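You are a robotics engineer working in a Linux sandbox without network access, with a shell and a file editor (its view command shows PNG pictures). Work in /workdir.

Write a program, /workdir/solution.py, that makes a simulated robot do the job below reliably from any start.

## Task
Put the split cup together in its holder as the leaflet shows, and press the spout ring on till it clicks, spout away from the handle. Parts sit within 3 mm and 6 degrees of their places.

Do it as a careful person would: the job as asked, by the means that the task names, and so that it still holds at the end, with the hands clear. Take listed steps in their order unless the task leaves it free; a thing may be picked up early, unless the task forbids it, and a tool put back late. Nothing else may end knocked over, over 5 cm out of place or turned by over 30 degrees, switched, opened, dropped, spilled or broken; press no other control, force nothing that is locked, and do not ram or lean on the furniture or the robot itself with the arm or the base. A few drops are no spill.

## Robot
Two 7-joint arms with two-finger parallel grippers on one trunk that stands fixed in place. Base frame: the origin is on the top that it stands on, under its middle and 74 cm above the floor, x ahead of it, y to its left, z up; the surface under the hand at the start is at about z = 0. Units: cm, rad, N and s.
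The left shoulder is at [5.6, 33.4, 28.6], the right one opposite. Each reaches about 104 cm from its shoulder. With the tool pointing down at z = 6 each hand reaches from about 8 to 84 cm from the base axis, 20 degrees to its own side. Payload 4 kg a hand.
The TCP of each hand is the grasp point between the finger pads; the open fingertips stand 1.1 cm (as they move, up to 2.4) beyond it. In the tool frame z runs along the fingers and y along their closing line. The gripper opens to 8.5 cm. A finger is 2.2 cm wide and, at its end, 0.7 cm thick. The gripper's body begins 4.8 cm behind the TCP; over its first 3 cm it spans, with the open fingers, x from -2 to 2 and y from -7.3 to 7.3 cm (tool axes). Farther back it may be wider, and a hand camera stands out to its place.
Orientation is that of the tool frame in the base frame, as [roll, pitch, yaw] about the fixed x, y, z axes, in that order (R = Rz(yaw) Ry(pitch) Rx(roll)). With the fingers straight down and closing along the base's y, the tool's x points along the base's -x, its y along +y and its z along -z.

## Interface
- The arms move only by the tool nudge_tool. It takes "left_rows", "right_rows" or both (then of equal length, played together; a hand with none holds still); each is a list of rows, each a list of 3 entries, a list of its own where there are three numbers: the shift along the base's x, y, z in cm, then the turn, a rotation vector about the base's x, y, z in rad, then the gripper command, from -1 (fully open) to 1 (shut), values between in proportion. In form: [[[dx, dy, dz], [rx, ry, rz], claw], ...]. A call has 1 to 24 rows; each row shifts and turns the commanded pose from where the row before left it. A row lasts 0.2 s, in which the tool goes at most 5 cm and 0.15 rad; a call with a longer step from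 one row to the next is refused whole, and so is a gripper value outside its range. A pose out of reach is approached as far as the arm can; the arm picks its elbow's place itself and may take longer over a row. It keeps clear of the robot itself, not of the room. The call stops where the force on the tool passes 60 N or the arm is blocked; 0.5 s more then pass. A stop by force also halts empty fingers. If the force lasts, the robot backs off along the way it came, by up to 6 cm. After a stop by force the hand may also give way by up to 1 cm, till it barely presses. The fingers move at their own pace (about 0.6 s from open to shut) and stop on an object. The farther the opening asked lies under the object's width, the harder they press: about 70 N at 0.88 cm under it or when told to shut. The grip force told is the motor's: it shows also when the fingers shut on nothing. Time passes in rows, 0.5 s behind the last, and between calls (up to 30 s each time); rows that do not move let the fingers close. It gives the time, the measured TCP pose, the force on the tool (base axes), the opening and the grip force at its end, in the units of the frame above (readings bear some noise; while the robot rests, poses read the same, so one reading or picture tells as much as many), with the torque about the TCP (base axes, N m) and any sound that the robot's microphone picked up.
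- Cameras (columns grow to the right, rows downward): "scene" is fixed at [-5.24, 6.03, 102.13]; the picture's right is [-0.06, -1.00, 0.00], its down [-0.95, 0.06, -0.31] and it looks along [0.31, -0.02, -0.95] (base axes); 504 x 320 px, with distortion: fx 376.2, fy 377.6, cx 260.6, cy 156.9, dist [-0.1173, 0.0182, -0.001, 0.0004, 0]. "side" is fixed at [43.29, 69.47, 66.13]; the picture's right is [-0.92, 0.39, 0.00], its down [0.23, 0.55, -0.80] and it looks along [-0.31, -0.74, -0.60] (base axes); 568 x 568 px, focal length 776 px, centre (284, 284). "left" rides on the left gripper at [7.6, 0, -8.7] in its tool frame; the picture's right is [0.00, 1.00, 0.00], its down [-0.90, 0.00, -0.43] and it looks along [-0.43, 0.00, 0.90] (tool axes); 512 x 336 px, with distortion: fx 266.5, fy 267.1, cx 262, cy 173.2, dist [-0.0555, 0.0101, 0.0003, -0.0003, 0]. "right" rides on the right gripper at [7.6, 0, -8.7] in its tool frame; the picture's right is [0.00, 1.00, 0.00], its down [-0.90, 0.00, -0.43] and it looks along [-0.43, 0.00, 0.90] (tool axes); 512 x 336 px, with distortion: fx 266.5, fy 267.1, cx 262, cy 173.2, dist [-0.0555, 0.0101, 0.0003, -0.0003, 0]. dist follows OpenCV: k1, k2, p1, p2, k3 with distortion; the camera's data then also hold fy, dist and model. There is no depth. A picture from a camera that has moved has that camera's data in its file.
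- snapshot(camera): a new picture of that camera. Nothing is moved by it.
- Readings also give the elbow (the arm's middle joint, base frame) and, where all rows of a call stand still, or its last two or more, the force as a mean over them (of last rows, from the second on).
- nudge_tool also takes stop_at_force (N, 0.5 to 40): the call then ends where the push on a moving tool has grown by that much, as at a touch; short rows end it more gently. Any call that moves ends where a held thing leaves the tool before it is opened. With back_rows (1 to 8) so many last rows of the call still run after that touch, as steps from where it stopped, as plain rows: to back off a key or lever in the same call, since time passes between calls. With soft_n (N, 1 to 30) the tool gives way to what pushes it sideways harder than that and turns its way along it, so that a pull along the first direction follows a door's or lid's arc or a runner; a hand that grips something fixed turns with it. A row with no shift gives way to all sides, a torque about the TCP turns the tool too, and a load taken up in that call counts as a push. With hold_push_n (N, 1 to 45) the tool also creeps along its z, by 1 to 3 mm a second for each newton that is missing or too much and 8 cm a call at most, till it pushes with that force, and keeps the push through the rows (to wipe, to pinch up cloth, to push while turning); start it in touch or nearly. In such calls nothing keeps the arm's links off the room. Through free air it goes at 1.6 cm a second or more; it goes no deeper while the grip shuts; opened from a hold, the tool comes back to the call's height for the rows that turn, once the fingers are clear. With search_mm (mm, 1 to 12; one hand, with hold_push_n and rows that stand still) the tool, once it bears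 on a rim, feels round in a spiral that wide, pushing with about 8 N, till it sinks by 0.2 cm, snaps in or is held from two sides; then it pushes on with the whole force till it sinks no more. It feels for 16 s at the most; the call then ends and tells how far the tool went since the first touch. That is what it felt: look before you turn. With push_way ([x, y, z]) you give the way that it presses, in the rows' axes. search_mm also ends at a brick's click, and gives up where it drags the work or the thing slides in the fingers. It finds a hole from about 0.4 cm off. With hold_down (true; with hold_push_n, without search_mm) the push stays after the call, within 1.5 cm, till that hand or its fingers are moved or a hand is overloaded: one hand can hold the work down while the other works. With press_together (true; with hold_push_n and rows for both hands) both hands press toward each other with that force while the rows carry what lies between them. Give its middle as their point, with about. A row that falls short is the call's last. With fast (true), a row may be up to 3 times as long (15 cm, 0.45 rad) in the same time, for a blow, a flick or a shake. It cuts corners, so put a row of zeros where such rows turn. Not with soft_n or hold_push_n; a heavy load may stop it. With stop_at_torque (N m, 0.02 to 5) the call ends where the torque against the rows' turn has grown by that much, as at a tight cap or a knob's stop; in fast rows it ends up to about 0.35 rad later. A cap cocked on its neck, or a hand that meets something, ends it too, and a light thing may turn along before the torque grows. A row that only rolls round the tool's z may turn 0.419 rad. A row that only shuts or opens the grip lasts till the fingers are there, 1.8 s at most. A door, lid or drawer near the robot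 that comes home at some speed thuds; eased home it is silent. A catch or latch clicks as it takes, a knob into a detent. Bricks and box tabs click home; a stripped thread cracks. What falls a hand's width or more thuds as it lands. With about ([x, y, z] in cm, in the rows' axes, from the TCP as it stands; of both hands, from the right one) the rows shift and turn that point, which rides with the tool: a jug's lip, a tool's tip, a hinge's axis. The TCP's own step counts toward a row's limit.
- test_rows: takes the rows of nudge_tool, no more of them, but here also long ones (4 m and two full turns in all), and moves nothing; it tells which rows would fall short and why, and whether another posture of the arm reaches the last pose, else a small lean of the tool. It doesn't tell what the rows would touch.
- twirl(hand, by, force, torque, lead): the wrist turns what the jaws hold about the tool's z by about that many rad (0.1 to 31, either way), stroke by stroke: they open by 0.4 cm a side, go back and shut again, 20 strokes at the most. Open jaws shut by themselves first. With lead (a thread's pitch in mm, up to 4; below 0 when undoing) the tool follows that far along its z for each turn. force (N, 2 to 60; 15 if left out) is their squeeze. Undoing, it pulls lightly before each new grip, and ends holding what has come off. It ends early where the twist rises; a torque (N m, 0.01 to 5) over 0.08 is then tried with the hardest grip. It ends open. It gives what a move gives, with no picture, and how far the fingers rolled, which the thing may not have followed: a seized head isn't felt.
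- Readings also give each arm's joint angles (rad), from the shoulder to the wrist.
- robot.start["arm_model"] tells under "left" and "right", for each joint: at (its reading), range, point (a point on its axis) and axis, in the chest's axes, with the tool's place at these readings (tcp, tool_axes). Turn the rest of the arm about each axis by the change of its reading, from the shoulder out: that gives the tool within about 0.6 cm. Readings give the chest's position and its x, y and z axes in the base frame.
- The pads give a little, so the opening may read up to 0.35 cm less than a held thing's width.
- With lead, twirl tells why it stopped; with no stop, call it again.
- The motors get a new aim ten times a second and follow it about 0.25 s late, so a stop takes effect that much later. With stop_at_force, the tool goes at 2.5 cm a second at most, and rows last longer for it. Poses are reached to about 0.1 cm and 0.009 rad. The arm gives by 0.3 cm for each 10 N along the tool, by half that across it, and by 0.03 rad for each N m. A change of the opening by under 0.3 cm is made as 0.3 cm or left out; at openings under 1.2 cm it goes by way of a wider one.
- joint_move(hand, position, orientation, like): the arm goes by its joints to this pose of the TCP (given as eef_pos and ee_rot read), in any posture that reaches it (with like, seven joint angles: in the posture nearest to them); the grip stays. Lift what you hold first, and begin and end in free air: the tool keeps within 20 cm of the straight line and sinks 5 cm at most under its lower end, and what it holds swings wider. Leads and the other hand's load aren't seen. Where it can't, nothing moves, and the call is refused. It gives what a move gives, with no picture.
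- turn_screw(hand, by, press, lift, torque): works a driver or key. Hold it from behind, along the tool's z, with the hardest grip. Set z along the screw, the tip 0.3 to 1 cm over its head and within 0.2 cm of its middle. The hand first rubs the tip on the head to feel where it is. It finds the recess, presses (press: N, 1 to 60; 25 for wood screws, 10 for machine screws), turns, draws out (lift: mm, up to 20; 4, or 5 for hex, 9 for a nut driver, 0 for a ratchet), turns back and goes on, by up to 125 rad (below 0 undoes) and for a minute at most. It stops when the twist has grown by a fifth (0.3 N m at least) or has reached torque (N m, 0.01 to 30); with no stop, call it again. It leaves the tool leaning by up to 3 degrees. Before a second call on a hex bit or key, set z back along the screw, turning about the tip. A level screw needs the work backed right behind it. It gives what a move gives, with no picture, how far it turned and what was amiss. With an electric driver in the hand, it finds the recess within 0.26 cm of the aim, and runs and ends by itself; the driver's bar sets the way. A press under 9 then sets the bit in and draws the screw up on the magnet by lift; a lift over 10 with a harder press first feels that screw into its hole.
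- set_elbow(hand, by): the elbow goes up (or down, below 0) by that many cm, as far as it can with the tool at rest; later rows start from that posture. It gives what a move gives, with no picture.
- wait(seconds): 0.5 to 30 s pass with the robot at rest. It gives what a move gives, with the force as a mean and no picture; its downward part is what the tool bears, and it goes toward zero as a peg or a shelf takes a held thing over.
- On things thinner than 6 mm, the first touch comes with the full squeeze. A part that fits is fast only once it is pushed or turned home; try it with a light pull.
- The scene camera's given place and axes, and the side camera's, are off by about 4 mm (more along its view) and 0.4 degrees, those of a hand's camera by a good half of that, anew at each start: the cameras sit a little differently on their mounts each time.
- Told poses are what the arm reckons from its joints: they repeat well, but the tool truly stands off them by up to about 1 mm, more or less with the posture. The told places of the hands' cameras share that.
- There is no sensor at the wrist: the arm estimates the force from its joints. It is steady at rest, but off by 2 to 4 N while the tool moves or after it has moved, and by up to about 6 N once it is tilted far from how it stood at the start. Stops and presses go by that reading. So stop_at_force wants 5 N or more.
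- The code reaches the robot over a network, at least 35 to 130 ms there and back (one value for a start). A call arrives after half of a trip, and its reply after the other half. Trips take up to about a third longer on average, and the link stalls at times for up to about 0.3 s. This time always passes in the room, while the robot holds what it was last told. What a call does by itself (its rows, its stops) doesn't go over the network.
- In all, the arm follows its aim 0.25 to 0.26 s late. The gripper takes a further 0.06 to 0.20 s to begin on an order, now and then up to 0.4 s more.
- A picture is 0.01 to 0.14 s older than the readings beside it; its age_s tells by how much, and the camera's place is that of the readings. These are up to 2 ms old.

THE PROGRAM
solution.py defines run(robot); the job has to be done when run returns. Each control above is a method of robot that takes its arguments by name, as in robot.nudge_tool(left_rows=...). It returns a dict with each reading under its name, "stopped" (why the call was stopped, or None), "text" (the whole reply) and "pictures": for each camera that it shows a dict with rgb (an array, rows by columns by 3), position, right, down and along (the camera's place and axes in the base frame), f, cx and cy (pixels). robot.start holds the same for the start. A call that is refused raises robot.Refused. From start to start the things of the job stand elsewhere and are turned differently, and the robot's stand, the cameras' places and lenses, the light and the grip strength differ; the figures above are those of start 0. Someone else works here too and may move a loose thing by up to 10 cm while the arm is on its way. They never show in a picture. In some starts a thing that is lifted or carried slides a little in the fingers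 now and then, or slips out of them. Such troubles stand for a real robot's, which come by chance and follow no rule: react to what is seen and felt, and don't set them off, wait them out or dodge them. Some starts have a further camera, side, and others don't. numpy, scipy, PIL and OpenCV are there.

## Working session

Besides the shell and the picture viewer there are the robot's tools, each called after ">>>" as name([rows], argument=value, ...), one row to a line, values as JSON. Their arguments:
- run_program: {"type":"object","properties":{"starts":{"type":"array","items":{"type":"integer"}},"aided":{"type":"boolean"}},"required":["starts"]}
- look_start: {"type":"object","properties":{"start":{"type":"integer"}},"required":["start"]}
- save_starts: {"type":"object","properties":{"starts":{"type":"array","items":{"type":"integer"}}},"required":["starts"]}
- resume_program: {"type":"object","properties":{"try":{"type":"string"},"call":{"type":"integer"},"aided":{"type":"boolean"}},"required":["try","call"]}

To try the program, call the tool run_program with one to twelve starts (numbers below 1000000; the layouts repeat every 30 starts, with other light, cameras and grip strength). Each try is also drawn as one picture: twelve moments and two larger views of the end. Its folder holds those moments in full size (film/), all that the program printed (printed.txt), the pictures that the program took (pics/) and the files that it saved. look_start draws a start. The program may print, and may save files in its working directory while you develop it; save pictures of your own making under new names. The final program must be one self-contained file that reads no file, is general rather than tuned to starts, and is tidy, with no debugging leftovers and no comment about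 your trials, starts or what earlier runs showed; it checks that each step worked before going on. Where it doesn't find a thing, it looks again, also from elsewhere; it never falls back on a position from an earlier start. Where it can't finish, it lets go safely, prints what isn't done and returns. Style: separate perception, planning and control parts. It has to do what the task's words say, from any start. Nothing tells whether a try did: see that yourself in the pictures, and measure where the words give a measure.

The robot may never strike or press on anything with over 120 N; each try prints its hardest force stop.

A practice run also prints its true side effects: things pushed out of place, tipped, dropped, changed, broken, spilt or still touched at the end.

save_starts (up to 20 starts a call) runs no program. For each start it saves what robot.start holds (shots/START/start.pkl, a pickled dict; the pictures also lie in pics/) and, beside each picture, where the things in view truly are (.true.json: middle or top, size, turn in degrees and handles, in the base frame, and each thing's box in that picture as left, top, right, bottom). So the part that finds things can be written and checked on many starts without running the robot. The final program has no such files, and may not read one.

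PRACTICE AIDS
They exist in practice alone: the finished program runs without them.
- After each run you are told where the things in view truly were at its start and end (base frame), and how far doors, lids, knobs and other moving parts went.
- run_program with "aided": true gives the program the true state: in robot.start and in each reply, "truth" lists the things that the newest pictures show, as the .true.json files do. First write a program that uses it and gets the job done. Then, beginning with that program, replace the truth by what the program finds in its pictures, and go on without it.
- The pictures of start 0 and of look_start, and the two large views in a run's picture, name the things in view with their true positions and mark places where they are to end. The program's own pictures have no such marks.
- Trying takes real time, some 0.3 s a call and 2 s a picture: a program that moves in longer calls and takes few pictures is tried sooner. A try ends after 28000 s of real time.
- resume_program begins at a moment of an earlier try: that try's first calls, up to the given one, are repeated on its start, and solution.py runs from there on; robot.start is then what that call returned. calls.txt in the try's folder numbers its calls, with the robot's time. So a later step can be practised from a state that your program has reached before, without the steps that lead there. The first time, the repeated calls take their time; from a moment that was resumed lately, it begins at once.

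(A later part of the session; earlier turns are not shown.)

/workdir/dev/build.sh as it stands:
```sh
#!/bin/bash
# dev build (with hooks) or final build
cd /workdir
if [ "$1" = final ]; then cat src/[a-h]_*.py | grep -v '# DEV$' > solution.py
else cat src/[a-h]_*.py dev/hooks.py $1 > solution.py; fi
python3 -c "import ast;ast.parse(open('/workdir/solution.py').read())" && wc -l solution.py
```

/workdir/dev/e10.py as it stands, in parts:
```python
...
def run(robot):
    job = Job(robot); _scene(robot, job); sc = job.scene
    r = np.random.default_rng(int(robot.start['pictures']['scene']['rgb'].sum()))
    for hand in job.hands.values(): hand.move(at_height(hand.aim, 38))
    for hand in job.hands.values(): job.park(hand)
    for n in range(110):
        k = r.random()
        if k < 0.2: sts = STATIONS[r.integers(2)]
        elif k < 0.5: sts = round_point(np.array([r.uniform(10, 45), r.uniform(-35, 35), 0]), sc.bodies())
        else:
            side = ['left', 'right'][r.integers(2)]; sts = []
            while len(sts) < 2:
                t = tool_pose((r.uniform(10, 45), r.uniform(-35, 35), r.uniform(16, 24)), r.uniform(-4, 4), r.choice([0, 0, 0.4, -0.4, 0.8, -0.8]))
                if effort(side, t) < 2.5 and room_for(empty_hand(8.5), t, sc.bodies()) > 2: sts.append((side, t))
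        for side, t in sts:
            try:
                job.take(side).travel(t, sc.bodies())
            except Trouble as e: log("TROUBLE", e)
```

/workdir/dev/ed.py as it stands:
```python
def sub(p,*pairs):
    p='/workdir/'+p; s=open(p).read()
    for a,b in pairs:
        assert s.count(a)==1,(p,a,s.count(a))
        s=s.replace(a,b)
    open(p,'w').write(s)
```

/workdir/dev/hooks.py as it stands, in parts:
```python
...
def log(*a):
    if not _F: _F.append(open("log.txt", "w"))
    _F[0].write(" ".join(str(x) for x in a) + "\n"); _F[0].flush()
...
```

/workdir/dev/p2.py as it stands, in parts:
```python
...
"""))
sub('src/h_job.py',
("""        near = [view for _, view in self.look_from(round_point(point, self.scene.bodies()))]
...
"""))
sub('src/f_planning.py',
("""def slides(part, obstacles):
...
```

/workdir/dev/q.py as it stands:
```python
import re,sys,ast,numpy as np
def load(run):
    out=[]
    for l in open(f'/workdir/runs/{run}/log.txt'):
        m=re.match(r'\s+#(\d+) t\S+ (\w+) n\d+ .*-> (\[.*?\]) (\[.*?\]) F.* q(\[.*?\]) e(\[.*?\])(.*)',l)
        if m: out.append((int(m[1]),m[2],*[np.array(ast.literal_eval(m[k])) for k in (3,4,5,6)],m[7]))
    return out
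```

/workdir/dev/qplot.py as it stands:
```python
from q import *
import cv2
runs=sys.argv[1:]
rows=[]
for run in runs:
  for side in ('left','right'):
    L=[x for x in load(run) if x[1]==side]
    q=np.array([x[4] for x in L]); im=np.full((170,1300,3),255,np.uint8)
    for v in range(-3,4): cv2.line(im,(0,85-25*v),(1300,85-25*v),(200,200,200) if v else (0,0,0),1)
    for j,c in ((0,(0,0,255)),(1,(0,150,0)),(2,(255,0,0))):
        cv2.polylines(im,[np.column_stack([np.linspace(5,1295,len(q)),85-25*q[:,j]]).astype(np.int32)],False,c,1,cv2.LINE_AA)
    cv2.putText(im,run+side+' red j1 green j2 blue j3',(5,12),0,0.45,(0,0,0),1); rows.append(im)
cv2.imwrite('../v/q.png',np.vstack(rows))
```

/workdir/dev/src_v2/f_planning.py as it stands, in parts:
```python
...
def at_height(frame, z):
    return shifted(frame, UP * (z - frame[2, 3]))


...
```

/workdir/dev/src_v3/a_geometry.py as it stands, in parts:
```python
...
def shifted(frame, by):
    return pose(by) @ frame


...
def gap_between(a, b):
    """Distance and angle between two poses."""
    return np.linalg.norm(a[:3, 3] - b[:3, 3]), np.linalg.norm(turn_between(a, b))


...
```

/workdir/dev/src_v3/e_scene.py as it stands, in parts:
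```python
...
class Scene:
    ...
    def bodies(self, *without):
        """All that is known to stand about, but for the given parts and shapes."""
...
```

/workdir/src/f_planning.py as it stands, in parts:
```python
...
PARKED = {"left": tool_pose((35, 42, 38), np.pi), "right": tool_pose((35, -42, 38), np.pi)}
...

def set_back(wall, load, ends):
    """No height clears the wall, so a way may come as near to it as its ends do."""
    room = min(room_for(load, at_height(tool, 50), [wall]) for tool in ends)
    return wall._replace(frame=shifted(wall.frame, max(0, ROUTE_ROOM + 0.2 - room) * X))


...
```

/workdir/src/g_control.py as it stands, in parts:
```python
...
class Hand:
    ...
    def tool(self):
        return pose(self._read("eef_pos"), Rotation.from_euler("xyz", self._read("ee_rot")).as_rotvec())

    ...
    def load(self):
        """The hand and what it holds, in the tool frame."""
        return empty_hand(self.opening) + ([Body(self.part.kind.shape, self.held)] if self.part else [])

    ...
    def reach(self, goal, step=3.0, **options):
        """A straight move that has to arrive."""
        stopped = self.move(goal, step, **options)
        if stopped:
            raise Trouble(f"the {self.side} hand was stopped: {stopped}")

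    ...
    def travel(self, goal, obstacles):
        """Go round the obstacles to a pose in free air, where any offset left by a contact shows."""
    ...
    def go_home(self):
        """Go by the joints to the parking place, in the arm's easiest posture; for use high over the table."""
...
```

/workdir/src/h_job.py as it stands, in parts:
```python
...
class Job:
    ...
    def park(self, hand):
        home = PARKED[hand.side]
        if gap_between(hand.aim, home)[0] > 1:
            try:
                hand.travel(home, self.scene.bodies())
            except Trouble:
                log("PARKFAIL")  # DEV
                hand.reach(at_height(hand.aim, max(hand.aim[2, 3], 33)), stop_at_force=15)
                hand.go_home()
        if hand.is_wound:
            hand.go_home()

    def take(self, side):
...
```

```bash
cd /workdir; for r in 019_start59 019_start60; do echo $r; grep -c JOINTMOVE runs/$r/log.txt; grep -E "TROUBLE|PARKFAIL|leant" runs/$r/log.txt | cut -c1-220; grep -B1 JOINTMOVE runs/$r/log.txt | cut -c1-330 | head -24; done; cd dev; python3 qplot.py 019_start59 019_start60
```

```text
019_start59
29
TROUBLE the right hand has no way to [ 6.8 19.3 22. ]
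   #114 t210.7 left n24 d[17.51 23.2  16.  ] g-1.00  -> [35.16, 42.0, 37.99] [3.138, 0.005, 0.017] F[-1.2, -0.4, -1.5] T[-0.18, -0.21, -0.1] w8.52 q[-1.6, 0.4, -1.8, 1.6, 0.4, 1.6, -0.2] e[4, 48, 68] 
   #115 t215.8 left JOINTMOVE -> [35.03, 42.02, 38.01] [-3.138, 0.002, -0.004] q[-0.5, -0.0, -0.2, 1.6, 0.0, 1.5, 0.3] e[5, 33, 71] []
--
   #129 t241.2 left n5 d[ 5.92 11.11  0.  ] g-1.00  -> [34.82, 42.18, 38.07] [3.137, -0.002, 0.004] F[1.0, -0.2, -0.4] T[-0.08, -0.03, -0.09] w8.52 q[-1.4, 0.7, -2.0, 1.6, 0.6, 1.8, -0.6] e[9, 59, 61] 
   #130 t247.0 left JOINTMOVE -> [35.07, 42.03, 38.1] [3.14, -0.001, 0.0] q[-0.6, -0.0, -0.2, 1.6, -0.0, 1.5, 0.3] e[5, 33, 71] []
--
   #200 t385.1 left n13 d[-4.57 34.97 16.  ] g-1.00  -> [34.89, 42.22, 38.02] [3.138, -0.004, -0.005] F[-0.2, -0.2, -2.7] T[-0.08, -0.13, -0.05] w8.52 q[1.1, -0.2, 1.2, 1.7, 0.2, 1.5, 0.1] e[3, 40, 70] 
   #201 t389.5 left JOINTMOVE -> [35.01, 41.98, 37.97] [-3.138, -0.005, 0.0] q[-0.2, -0.0, 0.1, 1.7, 0.0, 1.5, 0.3] e[5, 33, 71] []
--
   #314 t606.3 left n13 d[19. 32.  0.] g-1.00  -> [34.9, 42.06, 37.99] [3.141, -0.002, 0.002] F[-1.9, -0.2, -0.9] T[-0.26, -0.21, -0.04] w8.52 q[1.4, -0.4, 1.2, 1.7, 0.4, 1.6, -0.2] e[4, 48, 68] 
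   #315 t611.2 left JOINTMOVE -> [34.96, 41.99, 37.99] [3.14, -0.002, 0.002] q[-0.2, -0.0, 0.1, 1.7, 0.0, 1.5, 0.3] e[5, 33, 71] []
--
   #419 t815.2 right n13 d[ 6.67 -7.67 17.68] g-1.00  -> [35.16, -41.98, 38.02] [-3.138, 0.005, -0.007] F[-0.1, 1.1, 0.0] T[-0.04, 0.11, -0.05] w8.52 q[1.7, -0.7, 1.1, 1.7, 0.6, 1.8, -0.6] e[10, -59, 61] 
   #420 t821.0 right JOINTMOVE -> [34.98, -41.98, 38.02] [-3.14, 0.0, -0.004] q[-0.2, -0.0, 0.1, 1.7, 0.0, 1.5, 0.3] e[5, -33, 71] []
--
   #458 t889.3 left n13 d[19. 32.  0.] g-1.00  -> [35.0, 42.01, 37.99] [3.136, 0.003, 0.009] F[-2.0, 2.2, -2.0] T[-0.46, -0.14, 0.01] w8.52 q[1.4, -0.4, 1.2, 1.7, 0.3, 1.6, -0.1] e[4, 47, 68] 
   #459 t894.2 left JOINTMOVE -> [35.03, 42.0, 37.96] [3.14, 0.0, 0.005] q[-0.3, -0.0, 0.0, 1.7, -0.0, 1.5, 0.3] e[5, 33, 71] []
--
   #493 t963.8 left n16 d[-1.26 44.02 16.  ] g-1.00  -> [34.68, 41.82, 37.98] [3.135, -0.002, -0.009] F[0.9, 1.3, -1.9] T[-0.29, 0.13, 0.16] w8.52 q[1.0, -0.2, 1.2, 1.7, 0.2, 1.5, 0.1] e[3, 39, 70] 
   #494 t968.0 left JOINTMOVE -> [35.02, 41.97, 38.04] [3.14, 0.002, -0.004] q[-0.1, -0.0, 0.2, 1.7, 0.0, 1.5, 0.3] e[5, 33, 71] []
--
   #581 t1159.7 left n16 d[ 5.83 43.48 16.3 ] g-1.00  -> [35.19, 42.21, 37.93] [3.138, -0.005, 0.0] F[-0.3, -1.8, -2.5] T[0.24, 0.05, -0.03] w8.52 q[1.6, -0.7, 1.1, 1.7, 0.6, 1.8, -0.5] e[9, 58, 62] 
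   #582 t1165.5 left JOINTMOVE -> [35.04, 41.99, 38.0] [-3.136, 0.002, -0.004] q[-0.2, -0.0, 0.1, 1.7, 0.0, 1.5, 0.3] e[5, 33, 71] []
--
019_start60
42
TROUBLE the left hand has no way to [ 12.2 -25.2  30. ]
   #41 t86.4 left n24 d[-1.83 71.48 21.44] g-1.00  -> [34.94, 41.72, 38.02] [-3.138, 0.005, 0.002] F[0.2, 0.0, 0.9] T[0.12, 0.02, -0.02] w8.53 q[-1.4, 0.7, -2.0, 1.6, 0.6, 1.8, -0.6] e[10, 59, 61] 
   #42 t93.0 left JOINTMOVE -> [35.0, 41.98, 38.01] [-3.14, 0.005, -0.005] q[-0.5, -0.0, -0.2, 1.6, 0.0, 1.5, 0.3] e[5, 33, 71] []
--
   #50 t111.4 left n15 d[ 0.61 32.62 16.84] g-1.00  -> [34.97, 42.11, 38.01] [3.136, -0.005, -0.004] F[-0.6, -0.8, 0.0] T[0.19, -0.13, -0.04] w8.53 q[-1.6, 0.5, -1.8, 1.6, 0.5, 1.6, -0.3] e[5, 52, 66] 
   #51 t116.8 left JOINTMOVE -> [35.05, 42.02, 38.0] [-3.138, 0.0, 0.004] q[-0.5, -0.0, -0.2, 1.6, 0.0, 1.5, 0.3] e[5, 33, 71] []
--
   #62 t138.8 left n15 d[19.52 28.43 14.7 ] g-1.00  -> [34.79, 42.0, 37.99] [3.137, 0.002, -0.025] F[-0.2, -0.1, -0.9] T[0.04, -0.05, -0.06] w8.53 q[1.4, -0.5, 1.2, 1.7, 0.4, 1.6, -0.2] e[5, 51, 67] 
   #63 t144.1 left JOINTMOVE -> [35.03, 42.03, 37.99] [-3.138, -0.002, 0.0] q[-0.2, -0.0, 0.1, 1.7, 0.0, 1.5, 0.3] e[5, 33, 71] []
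--
   #98 t214.8 left n13 d[19. 32.  0.] g-1.00  -> [35.05, 41.97, 37.88] [3.14, 0.002, -0.005] F[-1.2, 0.5, 0.8] T[-0.11, -0.13, 0.0] w8.53 q[1.5, -0.4, 1.2, 1.7, 0.4, 1.6, -0.3] e[5, 51, 67] 
   #99 t220.1 left JOINTMOVE -> [35.01, 42.06, 38.05] [3.142, 0.002, 0.0] q[-0.2, -0.0, 0.1, 1.6, 0.0, 1.5, 0.3] e[5, 33, 71] []
--
   #107 t232.2 right n13 d[  5. -42.   0.] g-1.00  -> [34.95, -42.04, 38.1] [-3.138, -0.003, -0.002] F[0.0, 0.6, -0.3] T[-0.15, -0.11, 0.11] w8.53 q[-1.2, 0.9, -2.2, 1.6, 0.8, 2.0, -0.9] e[18, -64, 54] 
   #108 t238.6 right JOINTMOVE -> [35.0, -42.06, 38.07] [3.14, 0.002, 0.003] q[-0.5, -0.0, -0.2, 1.6, -0.0, 1.5, 0.3] e[5, -33, 71] []
--
   #143 t307.9 left n13 d[19. 32.  0.] g-1.00  -> [35.05, 42.05, 37.95] [3.141, 0.0, 0.003] F[-1.3, -0.2, -0.5] T[0.12, -0.21, 0.04] w8.53 q[1.4, -0.4, 1.2, 1.7, 0.4, 1.6, -0.2] e[4, 48, 68] 
   #144 t313.0 left JOINTMOVE -> [35.02, 41.96, 37.99] [-3.141, -0.003, 0.0] q[-0.2, -0.0, 0.1, 1.7, 0.0, 1.5, 0.3] e[5, 33, 71] []
--
   #154 t329.0 right n13 d[  5. -42.   0.] g-1.00  -> [34.98, -42.14, 37.94] [-3.142, -0.005, 0.004] F[0.3, 2.7, 0.3] T[-0.56, 0.07, -0.05] w8.53 q[-1.4, 0.7, -2.0, 1.6, 0.7, 1.8, -0.6] e[10, -60, 61] 
   #155 t334.9 right JOINTMOVE -> [34.99, -42.01, 38.06] [-3.14, 0.003, -0.002] q[-0.6, -0.0, -0.3, 1.6, -0.0, 1.5, 0.3] e[5, -33, 71] []
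--
   #188 t394.3 left n13 d[19. 32.  0.] g-1.00  -> [35.0, 42.09, 37.97] [-3.142, 0.005, -0.005] F[-0.6, 0.1, -0.7] T[0.17, -0.07, 0.05] w8.53 q[1.4, -0.3, 1.2, 1.7, 0.3, 1.6, -0.1] e[4, 47, 68] 
   #189 t399.3 left JOINTMOVE -> [35.08, 41.98, 38.03] [3.136, 0.0, -0.002] q[-0.1, -0.0, 0.2, 1.7, 0.0, 1.5, 0.3] e[5, 33, 71] []
--
```

```bash
cd /workdir; grep -l leant runs/*/log.txt; grep -h leant runs/*/log.txt | cut -c1-400 | head; python3 - <<'EOF'
import json,glob
for s in range(30):
    try: t=json.load(open(glob.glob(f'shots/{s}/pics/*scene*.true.json')[0]))
    except Exception as e: print(s,e); continue
    T=t['things'] if isinstance(t,dict) else t
    print(s,[(x['name'][:9],[round(v) for v in x['centre'][:2]]) for x in T if 'divider' not in x['name'] or 'rack' in x['name']])
EOF
```

```text
runs/016_start58/log.txt
   #300 t512.9 right n24 d[ 22.79 -50.24   4.  ] g1.00  -> [41.05, -36.09, 23.32] [2.309, 0.005, -0.7] F[-1.0, -0.1, 1.0] T[0.3, 0.01, -0.02] w0.29 j7 -1.26 ['the right forearm leant on something, up to 39 N', 'hardest press of base, trunk or arm so far: 31 N', 'stopped in row 24 (right hand): the arm was blocked (forearm on something outside); the commanded pose is now the measured one']
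   #301 t514.0 right n13 d[ 0.  0. 10.] g1.00  -> [40.94, -36.14, 23.94] [2.305, 0.01, -0.698] F[-0.9, -0.7, 0.3] T[0.1, 0.05, -0.15] w0.29 j7 -1.25 ['the right forearm leant on something, up to 27 N', 'hardest press of base, trunk or arm so far: 31 N', 'stopped in row 3 (right hand): the arm was blocked; the commanded pose is now the measured one']
   #304 t519.8 right n17 d[  6.73  14.03 -14.05] g1.00  -> [47.63, -22.1, 9.76] [2.292, -0.003, 0.806] F[-2.7, 1.3, 3.7] T[0.19, 0.18, 0.14] w0.29 j7 -1.283 ['the right forearm leant on something, up to 5 N', 'hardest press of base, trunk or arm so far: 31 N']
0 [('cup handl', [12, 13]), ('spout rin', [22, -22]), ('cup leafl', [49, 5]), ('split cup', [20, -1]), ('divider r', [27, 17])]
1 [('cup handl', [31, -5]), ('spout rin', [17, -22]), ('split cup', [35, 4]), ('cup leafl', [60, -6]), ('divider r', [31, 26])]
2 [('cup handl', [8, 2]), ('spout rin', [27, -12]), ('cup leafl', [48, 5]), ('split cup', [20, 4]), ('divider r', [14, 20])]
3 [('cup handl', [29, 12]), ('spout rin', [23, -19]), ('divider r', [44, 19]), ('cup leafl', [60, -15]), ('split cup', [35, -6])]
4 [('cup handl', [9, 4]), ('spout rin', [34, -28]), ('cup leafl', [49, 9]), ('split cup', [20, 4]), ('divider r', [26, 22])]
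5 [('cup handl', [40, -6]), ('spout rin', [11, -19]), ('cup leafl', [54, 8]), ('split cup', [30, -1]), ('divider r', [26, 23])]
6 [('cup handl', [24, -11]), ('spout rin', [29, -29]), ('cup leafl', [50, -6]), ('split cup', [25, 4]), ('divider r', [24, 29])]
7 [('cup handl', [32, -14]), ('spout rin', [29, -29]), ('split cup', [35, 4]), ('cup leafl', [58, 0]), ('divider r', [34, 24])]
8 [('cup handl', [28, -18]), ('spout rin', [7, -17]), ('cup leafl', [54, 2]), ('split cup', [25, -1]), ('divider r', [23, 20])]
9 [('cup handl', [22, -8]), ('spout rin', [31, -27]), ('cup leafl', [48, 10]), ('split cup', [25, 4]), ('divider r', [23, 30])]
10 [('cup handl', [42, 6]), ('spout rin', [25, -23]), ('cup leafl', [56, 2]), ('split cup', [25, 4]), ('divider r', [32, 21])]
11 [('cup handl', [5, -10]), ('spout rin', [28, -13]), ('cup leafl', [50, 6]), ('split cup', [20, 4]), ('divider r', [27, 29])]
12 [('cup handl', [20, -3]), ('spout rin', [21, -20]), ('cup leafl', [50, -10]), ('split cup', [30, -1]), ('divider r', [23, 27])]
13 [('cup handl', [13, 1]), ('spout rin', [34, -22]), ('split cup', [30, 4]), ('cup leafl', [51, 15]), ('divider r', [24, 26])]
14 [('cup handl', [46, -14]), ('spout rin', [16, -12]), ('split cup', [35, -6]), ('cup leafl', [65, -5]), ('divider r', [28, 12])]
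15 [('cup handl', [42, 4]), ('spout rin', [36, -16]), ('cup leafl', [55, 1]), ('split cup', [30, 4]), ('divider r', [22, 26])]
16 [('cup handl', [20, -16]), ('spout rin', [25, -34]), ('cup leafl', [50, -6]), ('divider r', [26, 19]), ('split cup', [25, -6])]
17 [('cup handl', [28, -22]), ('spout rin', [34, -36]), ('cup leafl', [55, -4]), ('split cup', [25, -6])]
18 [('cup handl', [40, 2]), ('spout rin', [29, -27]), ('split cup', [30, 9]), ('cup leafl', [58, -4]), ('divider r', [34, 30])]
19 [('cup handl', [14, 1]), ('spout rin', [34, -24]), ('split cup', [30, -1]), ('cup leafl', [58, -6]), ('divider r', [35, 21])]
20 [('cup handl', [13, 11]), ('spout rin', [32, -6]), ('split cup', [25, 9]), ('cup leafl', [56, 15]), ('divider r', [26, 24])]
21 [('cup handl', [41, -13]), ('spout rin', [32, -30]), ('split cup', [35, 4]), ('cup leafl', [58, 5]), ('divider r', [25, 29])]
22 [('cup handl', [44, 7]), ('spout rin', [35, -19]), ('split cup', [30, -1]), ('cup leafl', [59, -5]), ('divider r', [26, 20])]
23 [('cup handl', [8, -16]), ('spout rin', [30, -21]), ('cup leafl', [52, 0]), ('split cup', [25, 4]), ('divider r', [30, 23])]
24 [('cup handl', [42, 0]), ('spout rin', [39, -26]), ('cup leafl', [60, 0]), ('split cup', [30, -6]), ('divider r', [24, 14])]
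25 [('cup handl', [36, -19]), ('spout rin', [22, -23]), ('split cup', [30, -1]), ('cup leafl', [57, 6]), ('divider r', [32, 22])]
26 [('cup handl', [23, -13]), ('spout rin', [28, -29]), ('cup leafl', [41, 7]), ('split cup', [15, -1])]
27 [('cup handl', [37, -12]), ('spout rin', [23, -24]), ('cup leafl', [55, 0]), ('split cup', [25, -1]), ('divider r', [24, 25])]
28 [('cup handl', [3, -19]), ('spout rin', [26, -21]), ('cup leafl', [48, 7]), ('split cup', [20, -1]), ('divider r', [22, 18])]
29 [('cup handl', [23, -32]), ('spout rin', [42, -21]), ('split cup', [35, -6]), ('cup leafl', [66, -1]), ('divider r', [28, 18])]
```

View /workdir/v/q.png

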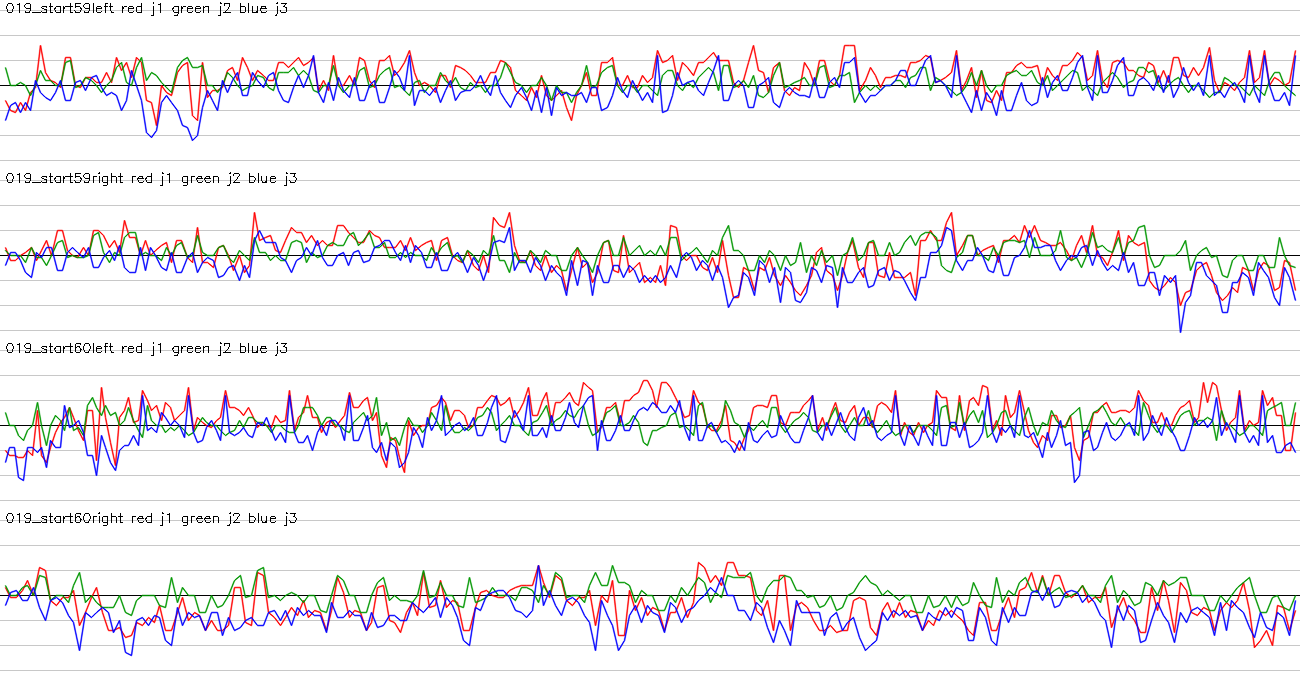

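View /workdir/runs/019_start60/film.png

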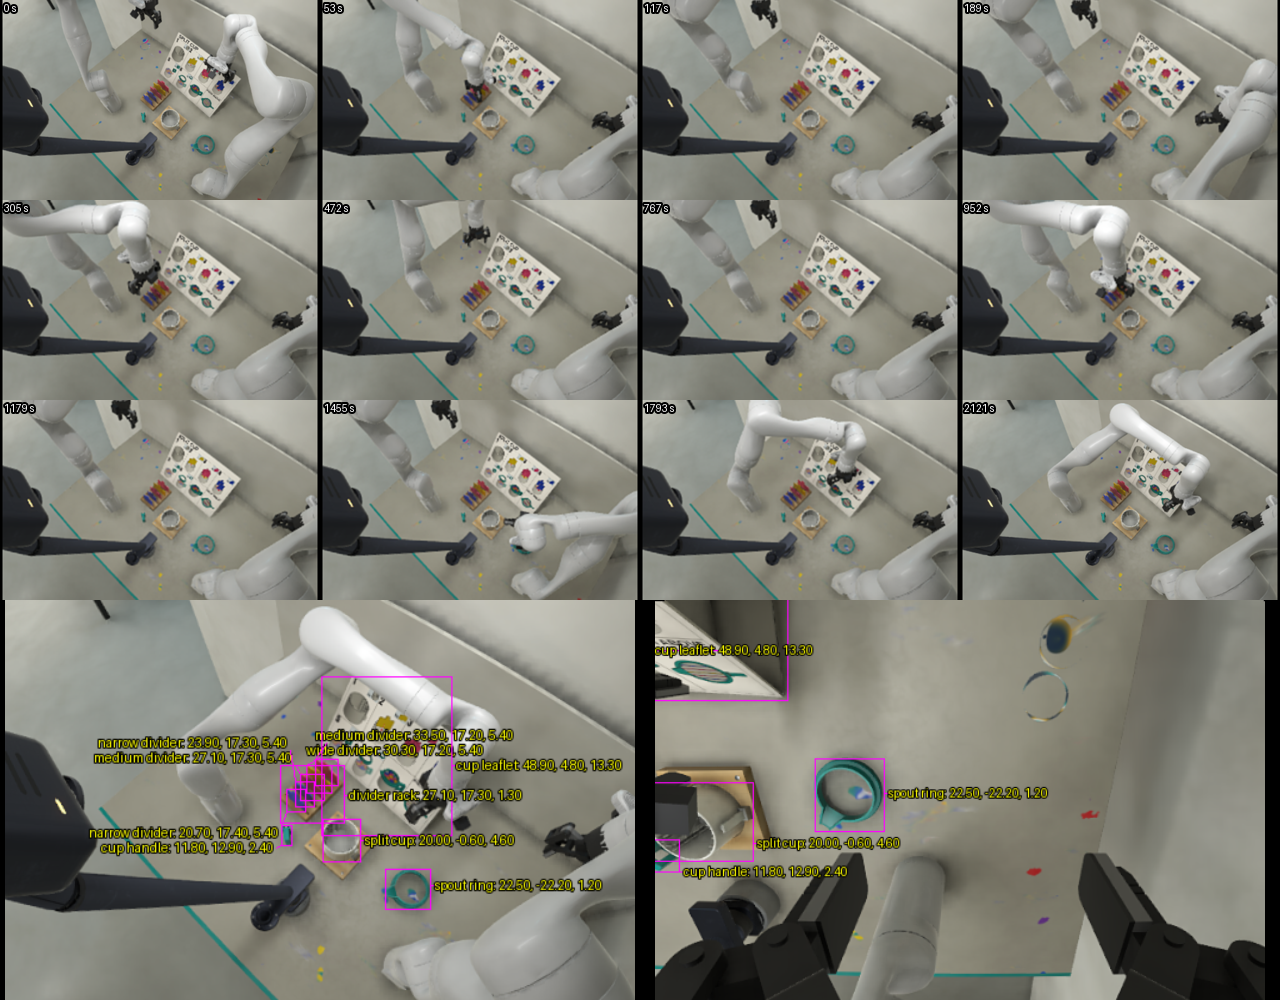

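```bash
cd /workdir; python3 - <<'EOF'
import re
for run in ('019_start59','019_start60'):
    prev={}
    for l in open(f'runs/{run}/log.txt'):
        m=re.search(r'(left|right) .*-> \[([^\]]*)\] .* q\[([^\]]*)\] e\[([^\]]*)\]',l)
        if not m: continue
        s=m[1]; p=[round(float(x)) for x in m[2].split(',')]; q=[float(x) for x in m[3].split(',')]; e=[int(x) for x in m[4].split(',')]
        if abs(e[1])>=54: print(run[-2:],s,prev.get(s),'->',p,q[:3],e)
        prev[s]=(p,q[:3],e)
EOF
```

```text
59 left ([5, -13, 22], [0.9, 1.1, -1.7], [30, 5, 49]) -> [29, 31, 38] [-1.2, 0.7, -2.2] [14, 58, 62]
59 left ([29, 31, 38], [-1.2, 0.7, -2.2], [14, 58, 62]) -> [35, 42, 38] [-1.4, 0.7, -2.0] [9, 59, 61]
59 right ([28, -34, 20], [1.1, -0.2, 0.5], [3, -41, 70]) -> [35, -42, 38] [1.7, -0.7, 1.1] [10, -59, 61]
59 left ([29, -1, 22], [1.6, 0.5, 0.9], [6, 14, 66]) -> [35, 42, 38] [1.6, -0.7, 1.1] [9, 58, 62]
59 right ([22, 10, 17], [0.6, 0.7, -0.9], [27, -18, 62]) -> [37, -31, 20] [-0.8, 1.2, -2.1] [34, -61, 43]
59 right ([22, -35, 30], [0.6, -0.4, 0.4], [-8, -43, 67]) -> [26, -41, 22] [1.3, -0.6, 1.1] [0, -55, 64]
59 right ([26, -41, 22], [1.3, -0.6, 1.1], [0, -55, 64]) -> [35, -42, 38] [1.7, -0.7, 1.0] [11, -60, 60]
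59 right ([16, -12, 38], [-2.0, 0.2, -3.1], [1, -40, 70]) -> [35, -42, 38] [-1.5, 0.6, -1.9] [7, -56, 64]
59 right ([30, 0, 38], [-1.4, -0.5, -1.7], [2, -13, 65]) -> [35, -42, 38] [-1.3, 0.7, -2.0] [11, -60, 60]
60 left ([37, -30, 17], [0.6, 1.1, -1.2], [36, 12, 48]) -> [35, 42, 38] [-1.4, 0.7, -2.0] [10, 59, 61]
60 right ([30, 0, 38], [0.2, 0.4, -1.1], [22, -30, 68]) -> [35, -42, 38] [-1.2, 0.9, -2.2] [18, -64, 54]
60 right ([30, 0, 38], [-1.4, -0.5, -1.8], [2, -13, 65]) -> [35, -42, 38] [-1.4, 0.7, -2.0] [10, -60, 61]
60 right ([30, 0, 38], [-1.4, -0.5, -1.8], [2, -14, 66]) -> [35, -42, 38] [-1.4, 0.7, -2.0] [10, -60, 61]
60 left ([29, 11, 22], [1.3, 0.1, 0.6], [8, 28, 70]) -> [23, 28, 30] [1.8, -0.7, 0.7] [13, 57, 62]
60 left ([23, 28, 30], [1.8, -0.7, 0.7], [13, 57, 62]) -> [22, 32, 30] [1.8, -0.8, 0.6] [13, 62, 58]
60 right ([30, 0, 38], [0.2, 0.4, -1.1], [21, -30, 68]) -> [35, -42, 38] [-1.2, 0.9, -2.2] [18, -64, 55]
60 right ([38, -8, 38], [-0.2, 0.3, -1.3], [18, -36, 69]) -> [35, -42, 38] [-1.4, 0.6, -1.9] [8, -56, 64]
60 right ([5, 10, 22], [0.8, 0.8, -1.4], [27, -13, 59]) -> [35, -42, 38] [-1.4, 0.7, -2.0] [9, -59, 62]
60 right ([30, 0, 38], [-1.4, -0.5, -1.8], [2, -14, 66]) -> [35, -42, 38] [-1.4, 0.7, -2.0] [10, -60, 61]
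60 left ([15, 21, 22], [-0.9, 0.5, -2.3], [17, 50, 66]) -> [35, 42, 38] [-1.4, 0.7, -2.0] [9, 59, 62]
60 right ([30, 0, 38], [0.3, 0.4, -1.0], [21, -30, 68]) -> [35, -42, 38] [-1.3, 0.8, -2.1] [14, -62, 58]
60 left ([18, -3, 19], [1.7, 0.2, 0.2], [5, 25, 70]) -> [35, 42, 38] [1.6, -0.6, 1.1] [7, 56, 64]
```

```bash
cd /workdir; cat > /tmp/p.py <<'EOF'
from ed import sub
sub('src/f_planning.py',
('''def set_back(wall''','''def gate(side, tool):
    """The pose on an arm's own side of the table from which it goes to its parking place by the joints."""
    home = PARKED[side]
    return shifted(home, (np.clip(tool[1, 3] / home[1, 3], 0.35, 1.0) - 1) * home[1, 3] * Y)


def set_back(wall'''))
sub('src/h_job.py',
('''        home = PARKED[hand.side]
        if gap_between(hand.aim, home)[0] > 1:
            try:
                hand.travel(home, self.scene.bodies())
            except Trouble:
                log("PARKFAIL")  # DEV
                hand.reach(at_height(hand.aim, max(hand.aim[2, 3], 33)), stop_at_force=15)
                hand.go_home()
        if hand.is_wound:
            hand.go_home()
''','''        if gap_between(hand.aim, PARKED[hand.side])[0] < 1 and not hand.is_wound:
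            return
        try:
            hand.travel(gate(hand.side, hand.aim), self.scene.bodies())
        except Trouble:
            log("PARKFAIL")  # DEV
            hand.reach(at_height(hand.aim, max(hand.aim[2, 3], 33)), stop_at_force=15)
        hand.go_home()
'''))
EOF
PYTHONPATH=dev python3 /tmp/p.py && sed -i 's/range(110)/range(70)/' dev/e10.py && dev/build.sh dev/e10.py
cat > dev/elb.py <<'EOF'
import re,sys,glob
lim=int(sys.argv[2]) if len(sys.argv)>2 else 52
for f in sorted(glob.glob(f'/workdir/runs/{sys.argv[1]}*/log.txt')):
    prev={}; run=f.split('/')[-2]
    for l in open(f):
        m=re.search(r'(left|right) .*-> \[([^\]]*)\] .* q\[([^\]]*)\] e\[([^\]]*)\]',l)
        if not m: continue
        s=m[1]; p=[round(float(x)) for x in m[2].split(',')]; q=[float(x) for x in m[3].split(',')]; e=[int(x) for x in m[4].split(',')]
        if e[1]<=-lim or e[1]>=lim+8: print(run,s,prev.get(s),'->',p,q[:3],e)
        prev[s]=(p,q[:3],e)
EOF
```

```text
2070 solution.py
```

>>> run_program(starts=[50,56], aided=true)

```text
start 50: the program ran to its end; ended at 1507 s after 713 calls; force stops 0; side effects: none; picture: runs/020_start50/film.png
truly, at the start (base frame, cm): medium divider middle [26.3, 24.0, 5.4], turned -173.0 degrees; narrow divider middle [19.9, 23.2, 5.4], turned -173.0 degrees; wide divider middle [29.4, 24.4, 5.4], turned -173.0 degrees; medium divider middle [32.6, 24.8, 5.4], turned -173.0 degrees; narrow divider middle [23.1, 23.6, 5.4], turned -173.0 degrees; cup handle middle [13.1, 10.9, 2.4], turned -58.0 degrees; spout ring middle [32.3, -5.7, 1.2], turned -96.0 degrees; split cup middle [25.0, 9.4, 4.6], turned -180.0 degrees; cup leaflet middle [55.6, 15.1, 13.3], turned -90.0 degrees; divider rack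 middle [26.3, 24.0, 1.3], turned -83.0 degrees
truly, at the end (base frame, cm): medium divider middle [26.3, 24.0, 5.4], turned -173.0 degrees; narrow divider middle [19.9, 23.2, 5.4], turned -173.0 degrees; wide divider middle [29.4, 24.4, 5.4], turned -173.0 degrees; medium divider middle [32.6, 24.8, 5.4], turned -173.0 degrees; narrow divider middle [23.1, 23.6, 5.4], turned -173.0 degrees; cup handle middle [13.1, 10.9, 2.4], turned -58.0 degrees; spout ring middle [32.3, -5.7, 1.2], turned -96.0 degrees; split cup middle [25.0, 9.4, 4.6], turned -180.0 degrees; divider rack middle [26.3, 24.0, 1.3], turned -83.0 degrees; cup leaflet middle [55.6, 15.1, 13.3], turned -90.0 degrees

start 56: the program ran to its end; ended at 1375 s after 666 calls; force stops 0; side effects: none; picture: runs/020_start56/film.png
truly, at the start (base frame, cm): medium divider middle [9.2, 14.7, 5.4], turned 172.0 degrees; narrow divider middle [2.9, 15.5, 5.4], turned 172.0 degrees; wide divider middle [12.4, 14.2, 5.4], turned 172.0 degrees; medium divider middle [15.6, 13.8, 5.4], turned 172.0 degrees; narrow divider middle [6.0, 15.1, 5.4], turned 172.0 degrees; cup handle middle [22.7, -12.9, 2.4], turned 88.0 degrees; spout ring middle [27.8, -29.2, 1.2], turned -73.0 degrees; cup leaflet middle [41.0, 6.7, 13.3], turned -79.0 degrees; split cup middle [15.0, -0.6, 4.6], turned -180.0 degrees; divider rack middle [9.2, 14.7, 1.3], turned -98.0 degrees
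truly, at the end (base frame, cm): medium divider middle [9.2, 14.7, 5.4], turned 172.0 degrees; narrow divider middle [2.9, 15.5, 5.4], turned 172.0 degrees; wide divider middle [12.4, 14.2, 5.4], turned 172.0 degrees; medium divider middle [15.6, 13.8, 5.4], turned 172.0 degrees; narrow divider middle [6.0, 15.1, 5.4], turned 172.0 degrees; cup handle middle [22.7, -12.9, 2.4], turned 88.0 degrees; spout ring middle [27.8, -29.2, 1.2], turned -73.0 degrees; divider rack middle [9.2, 14.7, 1.3], turned -98.0 degrees; split cup middle [15.0, -0.6, 4.6], turned -180.0 degrees; cup leaflet middle [41.0, 6.7, 13.3], turned -79.0 degrees
```

```bash
cd /workdir; for r in 020_start50 020_start56; do echo $r; grep -c JOINTMOVE runs/$r/log.txt; grep -E "TROUBLE|PARKFAIL|leant" runs/$r/log.txt | cut -c1-260; done; python3 dev/elb.py 020 51
```

```text
020_start50
88
020_start56
76
TROUBLE the left hand has no way to [44.5  4.8 30. ]
TROUBLE the right hand has no way to [19.8 10.1 21.7]
020_start50 left ([30, 17, 18], [0.3, 0.5, -0.8], [24, 29, 66]) -> [33, 33, 19] [-1.3, 0.9, -1.2] [13, 64, 56]
020_start56 right ([28, 23, 22], [0.9, 0.9, -0.9], [28, -8, 55]) -> [22, -20, 17] [-1.2, 0.5, -1.7] [13, -53, 65]
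```

```bash
cd /workdir; dev/build.sh; cat dev/t9.py | head -40; cd dev; time python3 t9.py 2>&1 | tail -40
```

```text
2046 solution.py
from t7 import *
def scene_of(s):
    T=tr(s); sc=Scene(); sc.leaflet=T['leaflet']; sc.cup=T['cup']; sc.rack=T.get('rack')
    dv=list(T['div'])
    for p in sc.parts:
        if p.kind is HANDLE: p.where=T['handle']
        elif p.kind is RING: p.where=T['ring']
        else:
            k=[i for i,(c,_) in enumerate(dv) if c==p.kind.colour]
            if k: p.where=dv.pop(k[0])[1]
    return sc
def desc(p): return '%s%.1f/t%.1f,%.1f/w%.1f%s'%(p.side[0],p.cost,tilt_of(p.part.where@p.grip.tool),tilt_of(p.goal@p.grip.tool),p.grip.width,'f' if p.grip.feel else '')
def solve(sc,parts,goal,depth=3):
    out=[]
    for _ in range(depth):
        p=next(clear_plans([q for part in parts for q in direct_plans(part,goal)],sc.bodies()),None)
        if p: out.append(desc(p)); p.part.where=p.goal; p.part.placed=True; return out
        p=next(clear_plans(staging_plans(parts[0],resting_places(sc,parts[0],goal)),sc.bodies()),None)
        if not p:
            p=next(clear_plans(drag_plans(parts[0],sc.bodies(parts[0])),sc.bodies()),None)
            if not p: break
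            out.append('DRAG')
        out.append('S'+desc(p)+str(apply(p.goal,p.part.kind.shape.middle).round().astype(int))); k=p.part.kind
        d=min(k.downs,key=lambda d:(p.goal[:3,:3]@unit(d))[2]); fr=nudged(p.goal,np.r_[0,0,0,turn_onto(p.goal[:3,:3]@unit(d),-UP)])
        p.part.where=k.shape.raised(fr,0)
    parts[0].placed=True; parts[0].where=goal
    return out+['NONE']
if __name__=='__main__':
  for s in map(int,sys.argv[1:]):
    sc=scene_of(s); out=[]; t=time.time()
    for kind,goal in STEPS:
        parts=[p for p in sc.loose(kind) if p.where is not None]
        out.append('>'.join(solve(sc,parts,sc.cup@goal)) if parts else '-')
    print(s,' '.join(out),round(time.time()-t,1),flush=True)
real	0m1.478s
user	0m1.141s
sys	0m0.258s
```

```bash
cd /workdir/dev; time python3 t9.py $(seq 0 29) 2>&1 | tail -40
```

```text
0 l0.0/t0.0,0.0/w2.4 r0.0/t0.0,0.0/w2.4 l0.0/t0.0,0.0/w2.4 r0.0/t0.0,0.0/w2.4 r0.0/t0.0,0.0/w2.4 r0.0/t0.0,0.0/w1.4 l0.2/t0.0,0.0/w0.4 0.4
1 l0.0/t0.0,0.0/w2.4 l0.0/t0.0,0.0/w2.4 r0.1/t0.0,0.0/w2.4 r0.1/t0.0,0.0/w2.4 r0.1/t0.0,0.0/w2.4 l2.7/t0.2,0.2/w1.4 l0.2/t0.0,0.0/w0.4 0.4
2 r0.0/t0.0,0.0/w2.4 r0.0/t0.0,0.0/w2.4 r0.0/t0.0,0.0/w2.4 r0.0/t0.0,0.0/w2.4 r0.0/t0.0,0.0/w2.4 Sr2.4/t0.4,0.4/w4.4[ 36 -30   2]>r0.0/t0.0,0.0/w1.4 l0.4/t0.0,0.0/w0.4 3.4
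3 l0.0/t0.0,0.0/w2.4 l0.0/t0.0,0.0/w2.4 l0.0/t0.0,0.0/w2.4 l0.0/t0.0,0.0/w2.4 l0.0/t0.0,0.0/w2.4 l0.0/t0.0,0.0/w1.4 l0.3/t0.0,0.0/w0.4 0.3
4 r0.0/t0.0,0.0/w2.4 r0.0/t0.0,0.0/w2.4 l0.0/t0.0,0.0/w2.4 r0.0/t0.0,0.0/w2.4 r0.0/t0.0,0.0/w2.4 r2.6/t0.2,0.2/w1.4 r0.2/t0.0,0.0/w0.4 0.2
5 r0.0/t0.0,0.0/w2.4 r0.0/t0.0,0.0/w2.4 l0.0/t0.0,0.0/w2.4 r0.0/t0.0,0.0/w2.4 r0.0/t0.0,0.0/w2.4 l2.1/t0.0,0.0/w1.4 l0.2/t0.0,0.0/w0.4 0.4
6 l0.2/t0.2,0.2/w2.4 r0.2/t0.2,0.2/w2.4 l0.2/t0.2,0.2/w2.4 r0.4/t0.0,0.0/w2.4 r0.1/t0.0,0.0/w2.4 l0.0/t0.0,0.0/w1.4 r0.4/t0.0,0.0/w0.4 0.3
7 l0.0/t0.0,0.0/w2.4 l0.0/t0.0,0.0/w2.4 l0.0/t0.0,0.0/w2.4 r0.1/t0.0,0.0/w2.4 l0.2/t0.2,0.2/w2.4 r0.0/t0.0,0.0/w1.4 l0.4/t0.0,0.0/w0.4 0.2
8 r0.0/t0.0,0.0/w2.4 r0.0/t0.0,0.0/w2.4 r0.0/t0.0,0.0/w2.4 r0.0/t0.0,0.0/w2.4 r0.0/t0.0,0.0/w2.4 l0.0/t0.0,0.0/w1.4 l0.2/t0.0,0.0/w0.4 0.2
9 r0.2/t0.2,0.2/w2.4 r0.2/t0.2,0.2/w2.4 l0.2/t0.2,0.2/w2.4 r0.0/t0.0,0.0/w2.4 r0.1/t0.0,0.0/w2.4 l0.0/t0.0,0.0/w1.4 l0.2/t0.0,0.0/w0.4 0.2
10 l0.0/t0.0,0.0/w2.4 l0.0/t0.0,0.0/w2.4 l0.0/t0.0,0.0/w2.4 r0.0/t0.0,0.0/w2.4 r0.0/t0.0,0.0/w2.4 l0.0/t0.0,0.0/w1.4 l0.2/t0.0,0.0/w0.4 0.2
11 l0.2/t0.2,0.2/w2.4 l0.0/t0.0,0.0/w2.4 l0.2/t0.2,0.2/w2.4 r0.3/t0.2,0.2/w2.4 r0.4/t0.2,0.2/w2.4 l1.8/t0.4,0.4/w1.4 r0.2/t0.0,0.0/w0.4 0.2
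12 r0.0/t0.0,0.0/w2.4 r0.0/t0.0,0.0/w2.4 r0.0/t0.0,0.0/w2.4 r0.2/t0.2,0.2/w2.4 r0.0/t0.0,0.0/w2.4 l3.4/t0.4,0.4/w1.4 l0.2/t0.0,0.0/w0.4 0.3
13 r0.0/t0.0,0.0/w2.4 r0.0/t0.0,0.0/w2.4 r0.0/t0.0,0.0/w2.4 r0.1/t0.0,0.0/w2.4 r0.2/t0.2,0.2/w2.4 Sr0.0/t0.0,0.0/w4.4[ 52 -30   2]>r0.0/t0.0,0.0/w1.4 l0.2/t0.0,0.0/w0.4 3.1
14 l0.0/t0.0,0.0/w2.4 l0.0/t0.0,0.0/w2.4 l0.0/t0.0,0.0/w2.4 r0.0/t0.0,0.0/w2.4 r0.0/t0.0,0.0/w2.4 r0.0/t0.0,0.0/w1.4 l0.2/t0.0,0.0/w0.4 0.2
15 r0.0/t0.0,0.0/w2.4 r0.0/t0.0,0.0/w2.4 r0.1/t0.0,0.0/w2.4 r0.0/t0.0,0.0/w2.4 r0.0/t0.0,0.0/w2.4 l1.0/t0.4,0.4/w1.4 r0.2/t0.0,0.0/w0.4 0.4
16 r0.0/t0.0,0.0/w2.4 r0.0/t0.0,0.0/w2.4 l0.0/t0.0,0.0/w2.4 r0.0/t0.0,0.0/w2.4 r0.0/t0.0,0.0/w2.4 l0.4/t0.0,0.0/w1.4 l0.4/t0.0,0.0/w0.4 0.2
17 r0.0/t0.0,0.0/w2.4 r0.0/t0.0,0.0/w2.4 r0.1/t0.0,0.0/w2.4 r0.0/t0.0,0.0/w2.4 r0.0/t0.0,0.0/w2.4 l0.0/t0.0,0.0/w1.4 r0.2/t0.0,0.0/w0.4 0.2
18 l0.0/t0.0,0.0/w2.4 l0.0/t0.0,0.0/w2.4 l0.0/t0.0,0.0/w2.4 r0.2/t0.0,0.0/w2.4 l0.1/t0.0,0.0/w2.4 l1.8/t0.0,0.0/w1.4 l0.3/t0.0,0.0/w0.4 0.5
19 l0.0/t0.0,0.0/w2.4 l0.0/t0.0,0.0/w2.4 l0.0/t0.0,0.0/w2.4 r0.0/t0.0,0.0/w2.4 l0.0/t0.0,0.0/w2.4 r0.0/t0.0,0.0/w1.4 r0.2/t0.0,0.0/w0.4 0.2
20 r0.0/t0.0,0.0/w2.4 r0.0/t0.0,0.0/w2.4 l0.0/t0.0,0.0/w2.4 r0.0/t0.0,0.0/w2.4 r0.0/t0.0,0.0/w2.4 r0.3/t0.0,0.0/w1.4 r0.2/t0.0,0.0/w0.4 0.2
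21 l0.2/t0.2,0.2/w2.4 r0.2/t0.2,0.2/w2.4 l0.2/t0.2,0.2/w2.4 r0.0/t0.0,0.0/w2.4 r0.1/t0.0,0.0/w2.4 r0.0/t0.0,0.0/w1.4 r0.3/t0.0,0.0/w0.4 0.2
22 r0.0/t0.0,0.0/w2.4 r0.0/t0.0,0.0/w2.4 r0.0/t0.0,0.0/w2.4 r0.0/t0.0,0.0/w2.4 r0.0/t0.0,0.0/w2.4 l0.2/t0.2,0.2/w1.4 r0.2/t0.0,0.0/w0.4 0.2
23 l0.0/t0.0,0.0/w2.4 r0.0/t0.0,0.0/w2.4 l0.0/t0.0,0.0/w2.4 r0.0/t0.0,0.0/w2.4 r0.0/t0.0,0.0/w2.4 l0.0/t0.0,0.0/w1.4 l0.2/t0.0,0.0/w0.4 0.2
24 l0.0/t0.0,0.0/w2.4 r0.0/t0.0,0.0/w2.4 l0.0/t0.0,0.0/w2.4 r0.0/t0.0,0.0/w2.4 r0.0/t0.0,0.0/w2.4 l0.0/t0.0,0.0/w1.4 l0.2/t0.0,0.0/w0.4 0.2
25 l0.0/t0.0,0.0/w2.4 l0.0/t0.0,0.0/w2.4 l0.0/t0.0,0.0/w2.4 r0.0/t0.0,0.0/w2.4 r0.0/t0.0,0.0/w2.4 l0.0/t0.0,0.0/w1.4 l0.2/t0.0,0.0/w0.4 0.2
26 r0.0/t0.0,0.0/w2.4 r0.0/t0.0,0.0/w2.4 r0.0/t0.0,0.0/w2.4 r0.0/t0.0,0.0/w2.4 r0.0/t0.0,0.0/w2.4 l0.0/t0.0,0.0/w1.4 l0.3/t0.0,0.0/w0.4 0.2
27 r0.0/t0.0,0.0/w2.4 r0.0/t0.0,0.0/w2.4 r0.0/t0.0,0.0/w2.4 r0.0/t0.0,0.0/w2.4 r0.0/t0.0,0.0/w2.4 r0.0/t0.0,0.0/w1.4 l0.2/t0.0,0.0/w0.4 0.2
28 r0.0/t0.0,0.0/w2.4 r0.0/t0.0,0.0/w2.4 r0.0/t0.0,0.0/w2.4 r0.0/t0.0,0.0/w2.4 r0.0/t0.0,0.0/w2.4 l0.2/t0.2,0.2/w1.4 l0.2/t0.0,0.0/w0.4 0.2
29 l0.0/t0.0,0.0/w2.4 r0.0/t0.0,0.0/w2.4 l0.0/t0.0,0.0/w2.4 r0.0/t0.0,0.0/w2.4 r0.0/t0.0,0.0/w2.4 l0.2/t0.0,0.0/w1.4 r0.2/t0.0,0.0/w0.4 0.2
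real	0m14.434s
user	0m14.427s
sys	0m0.180s
```

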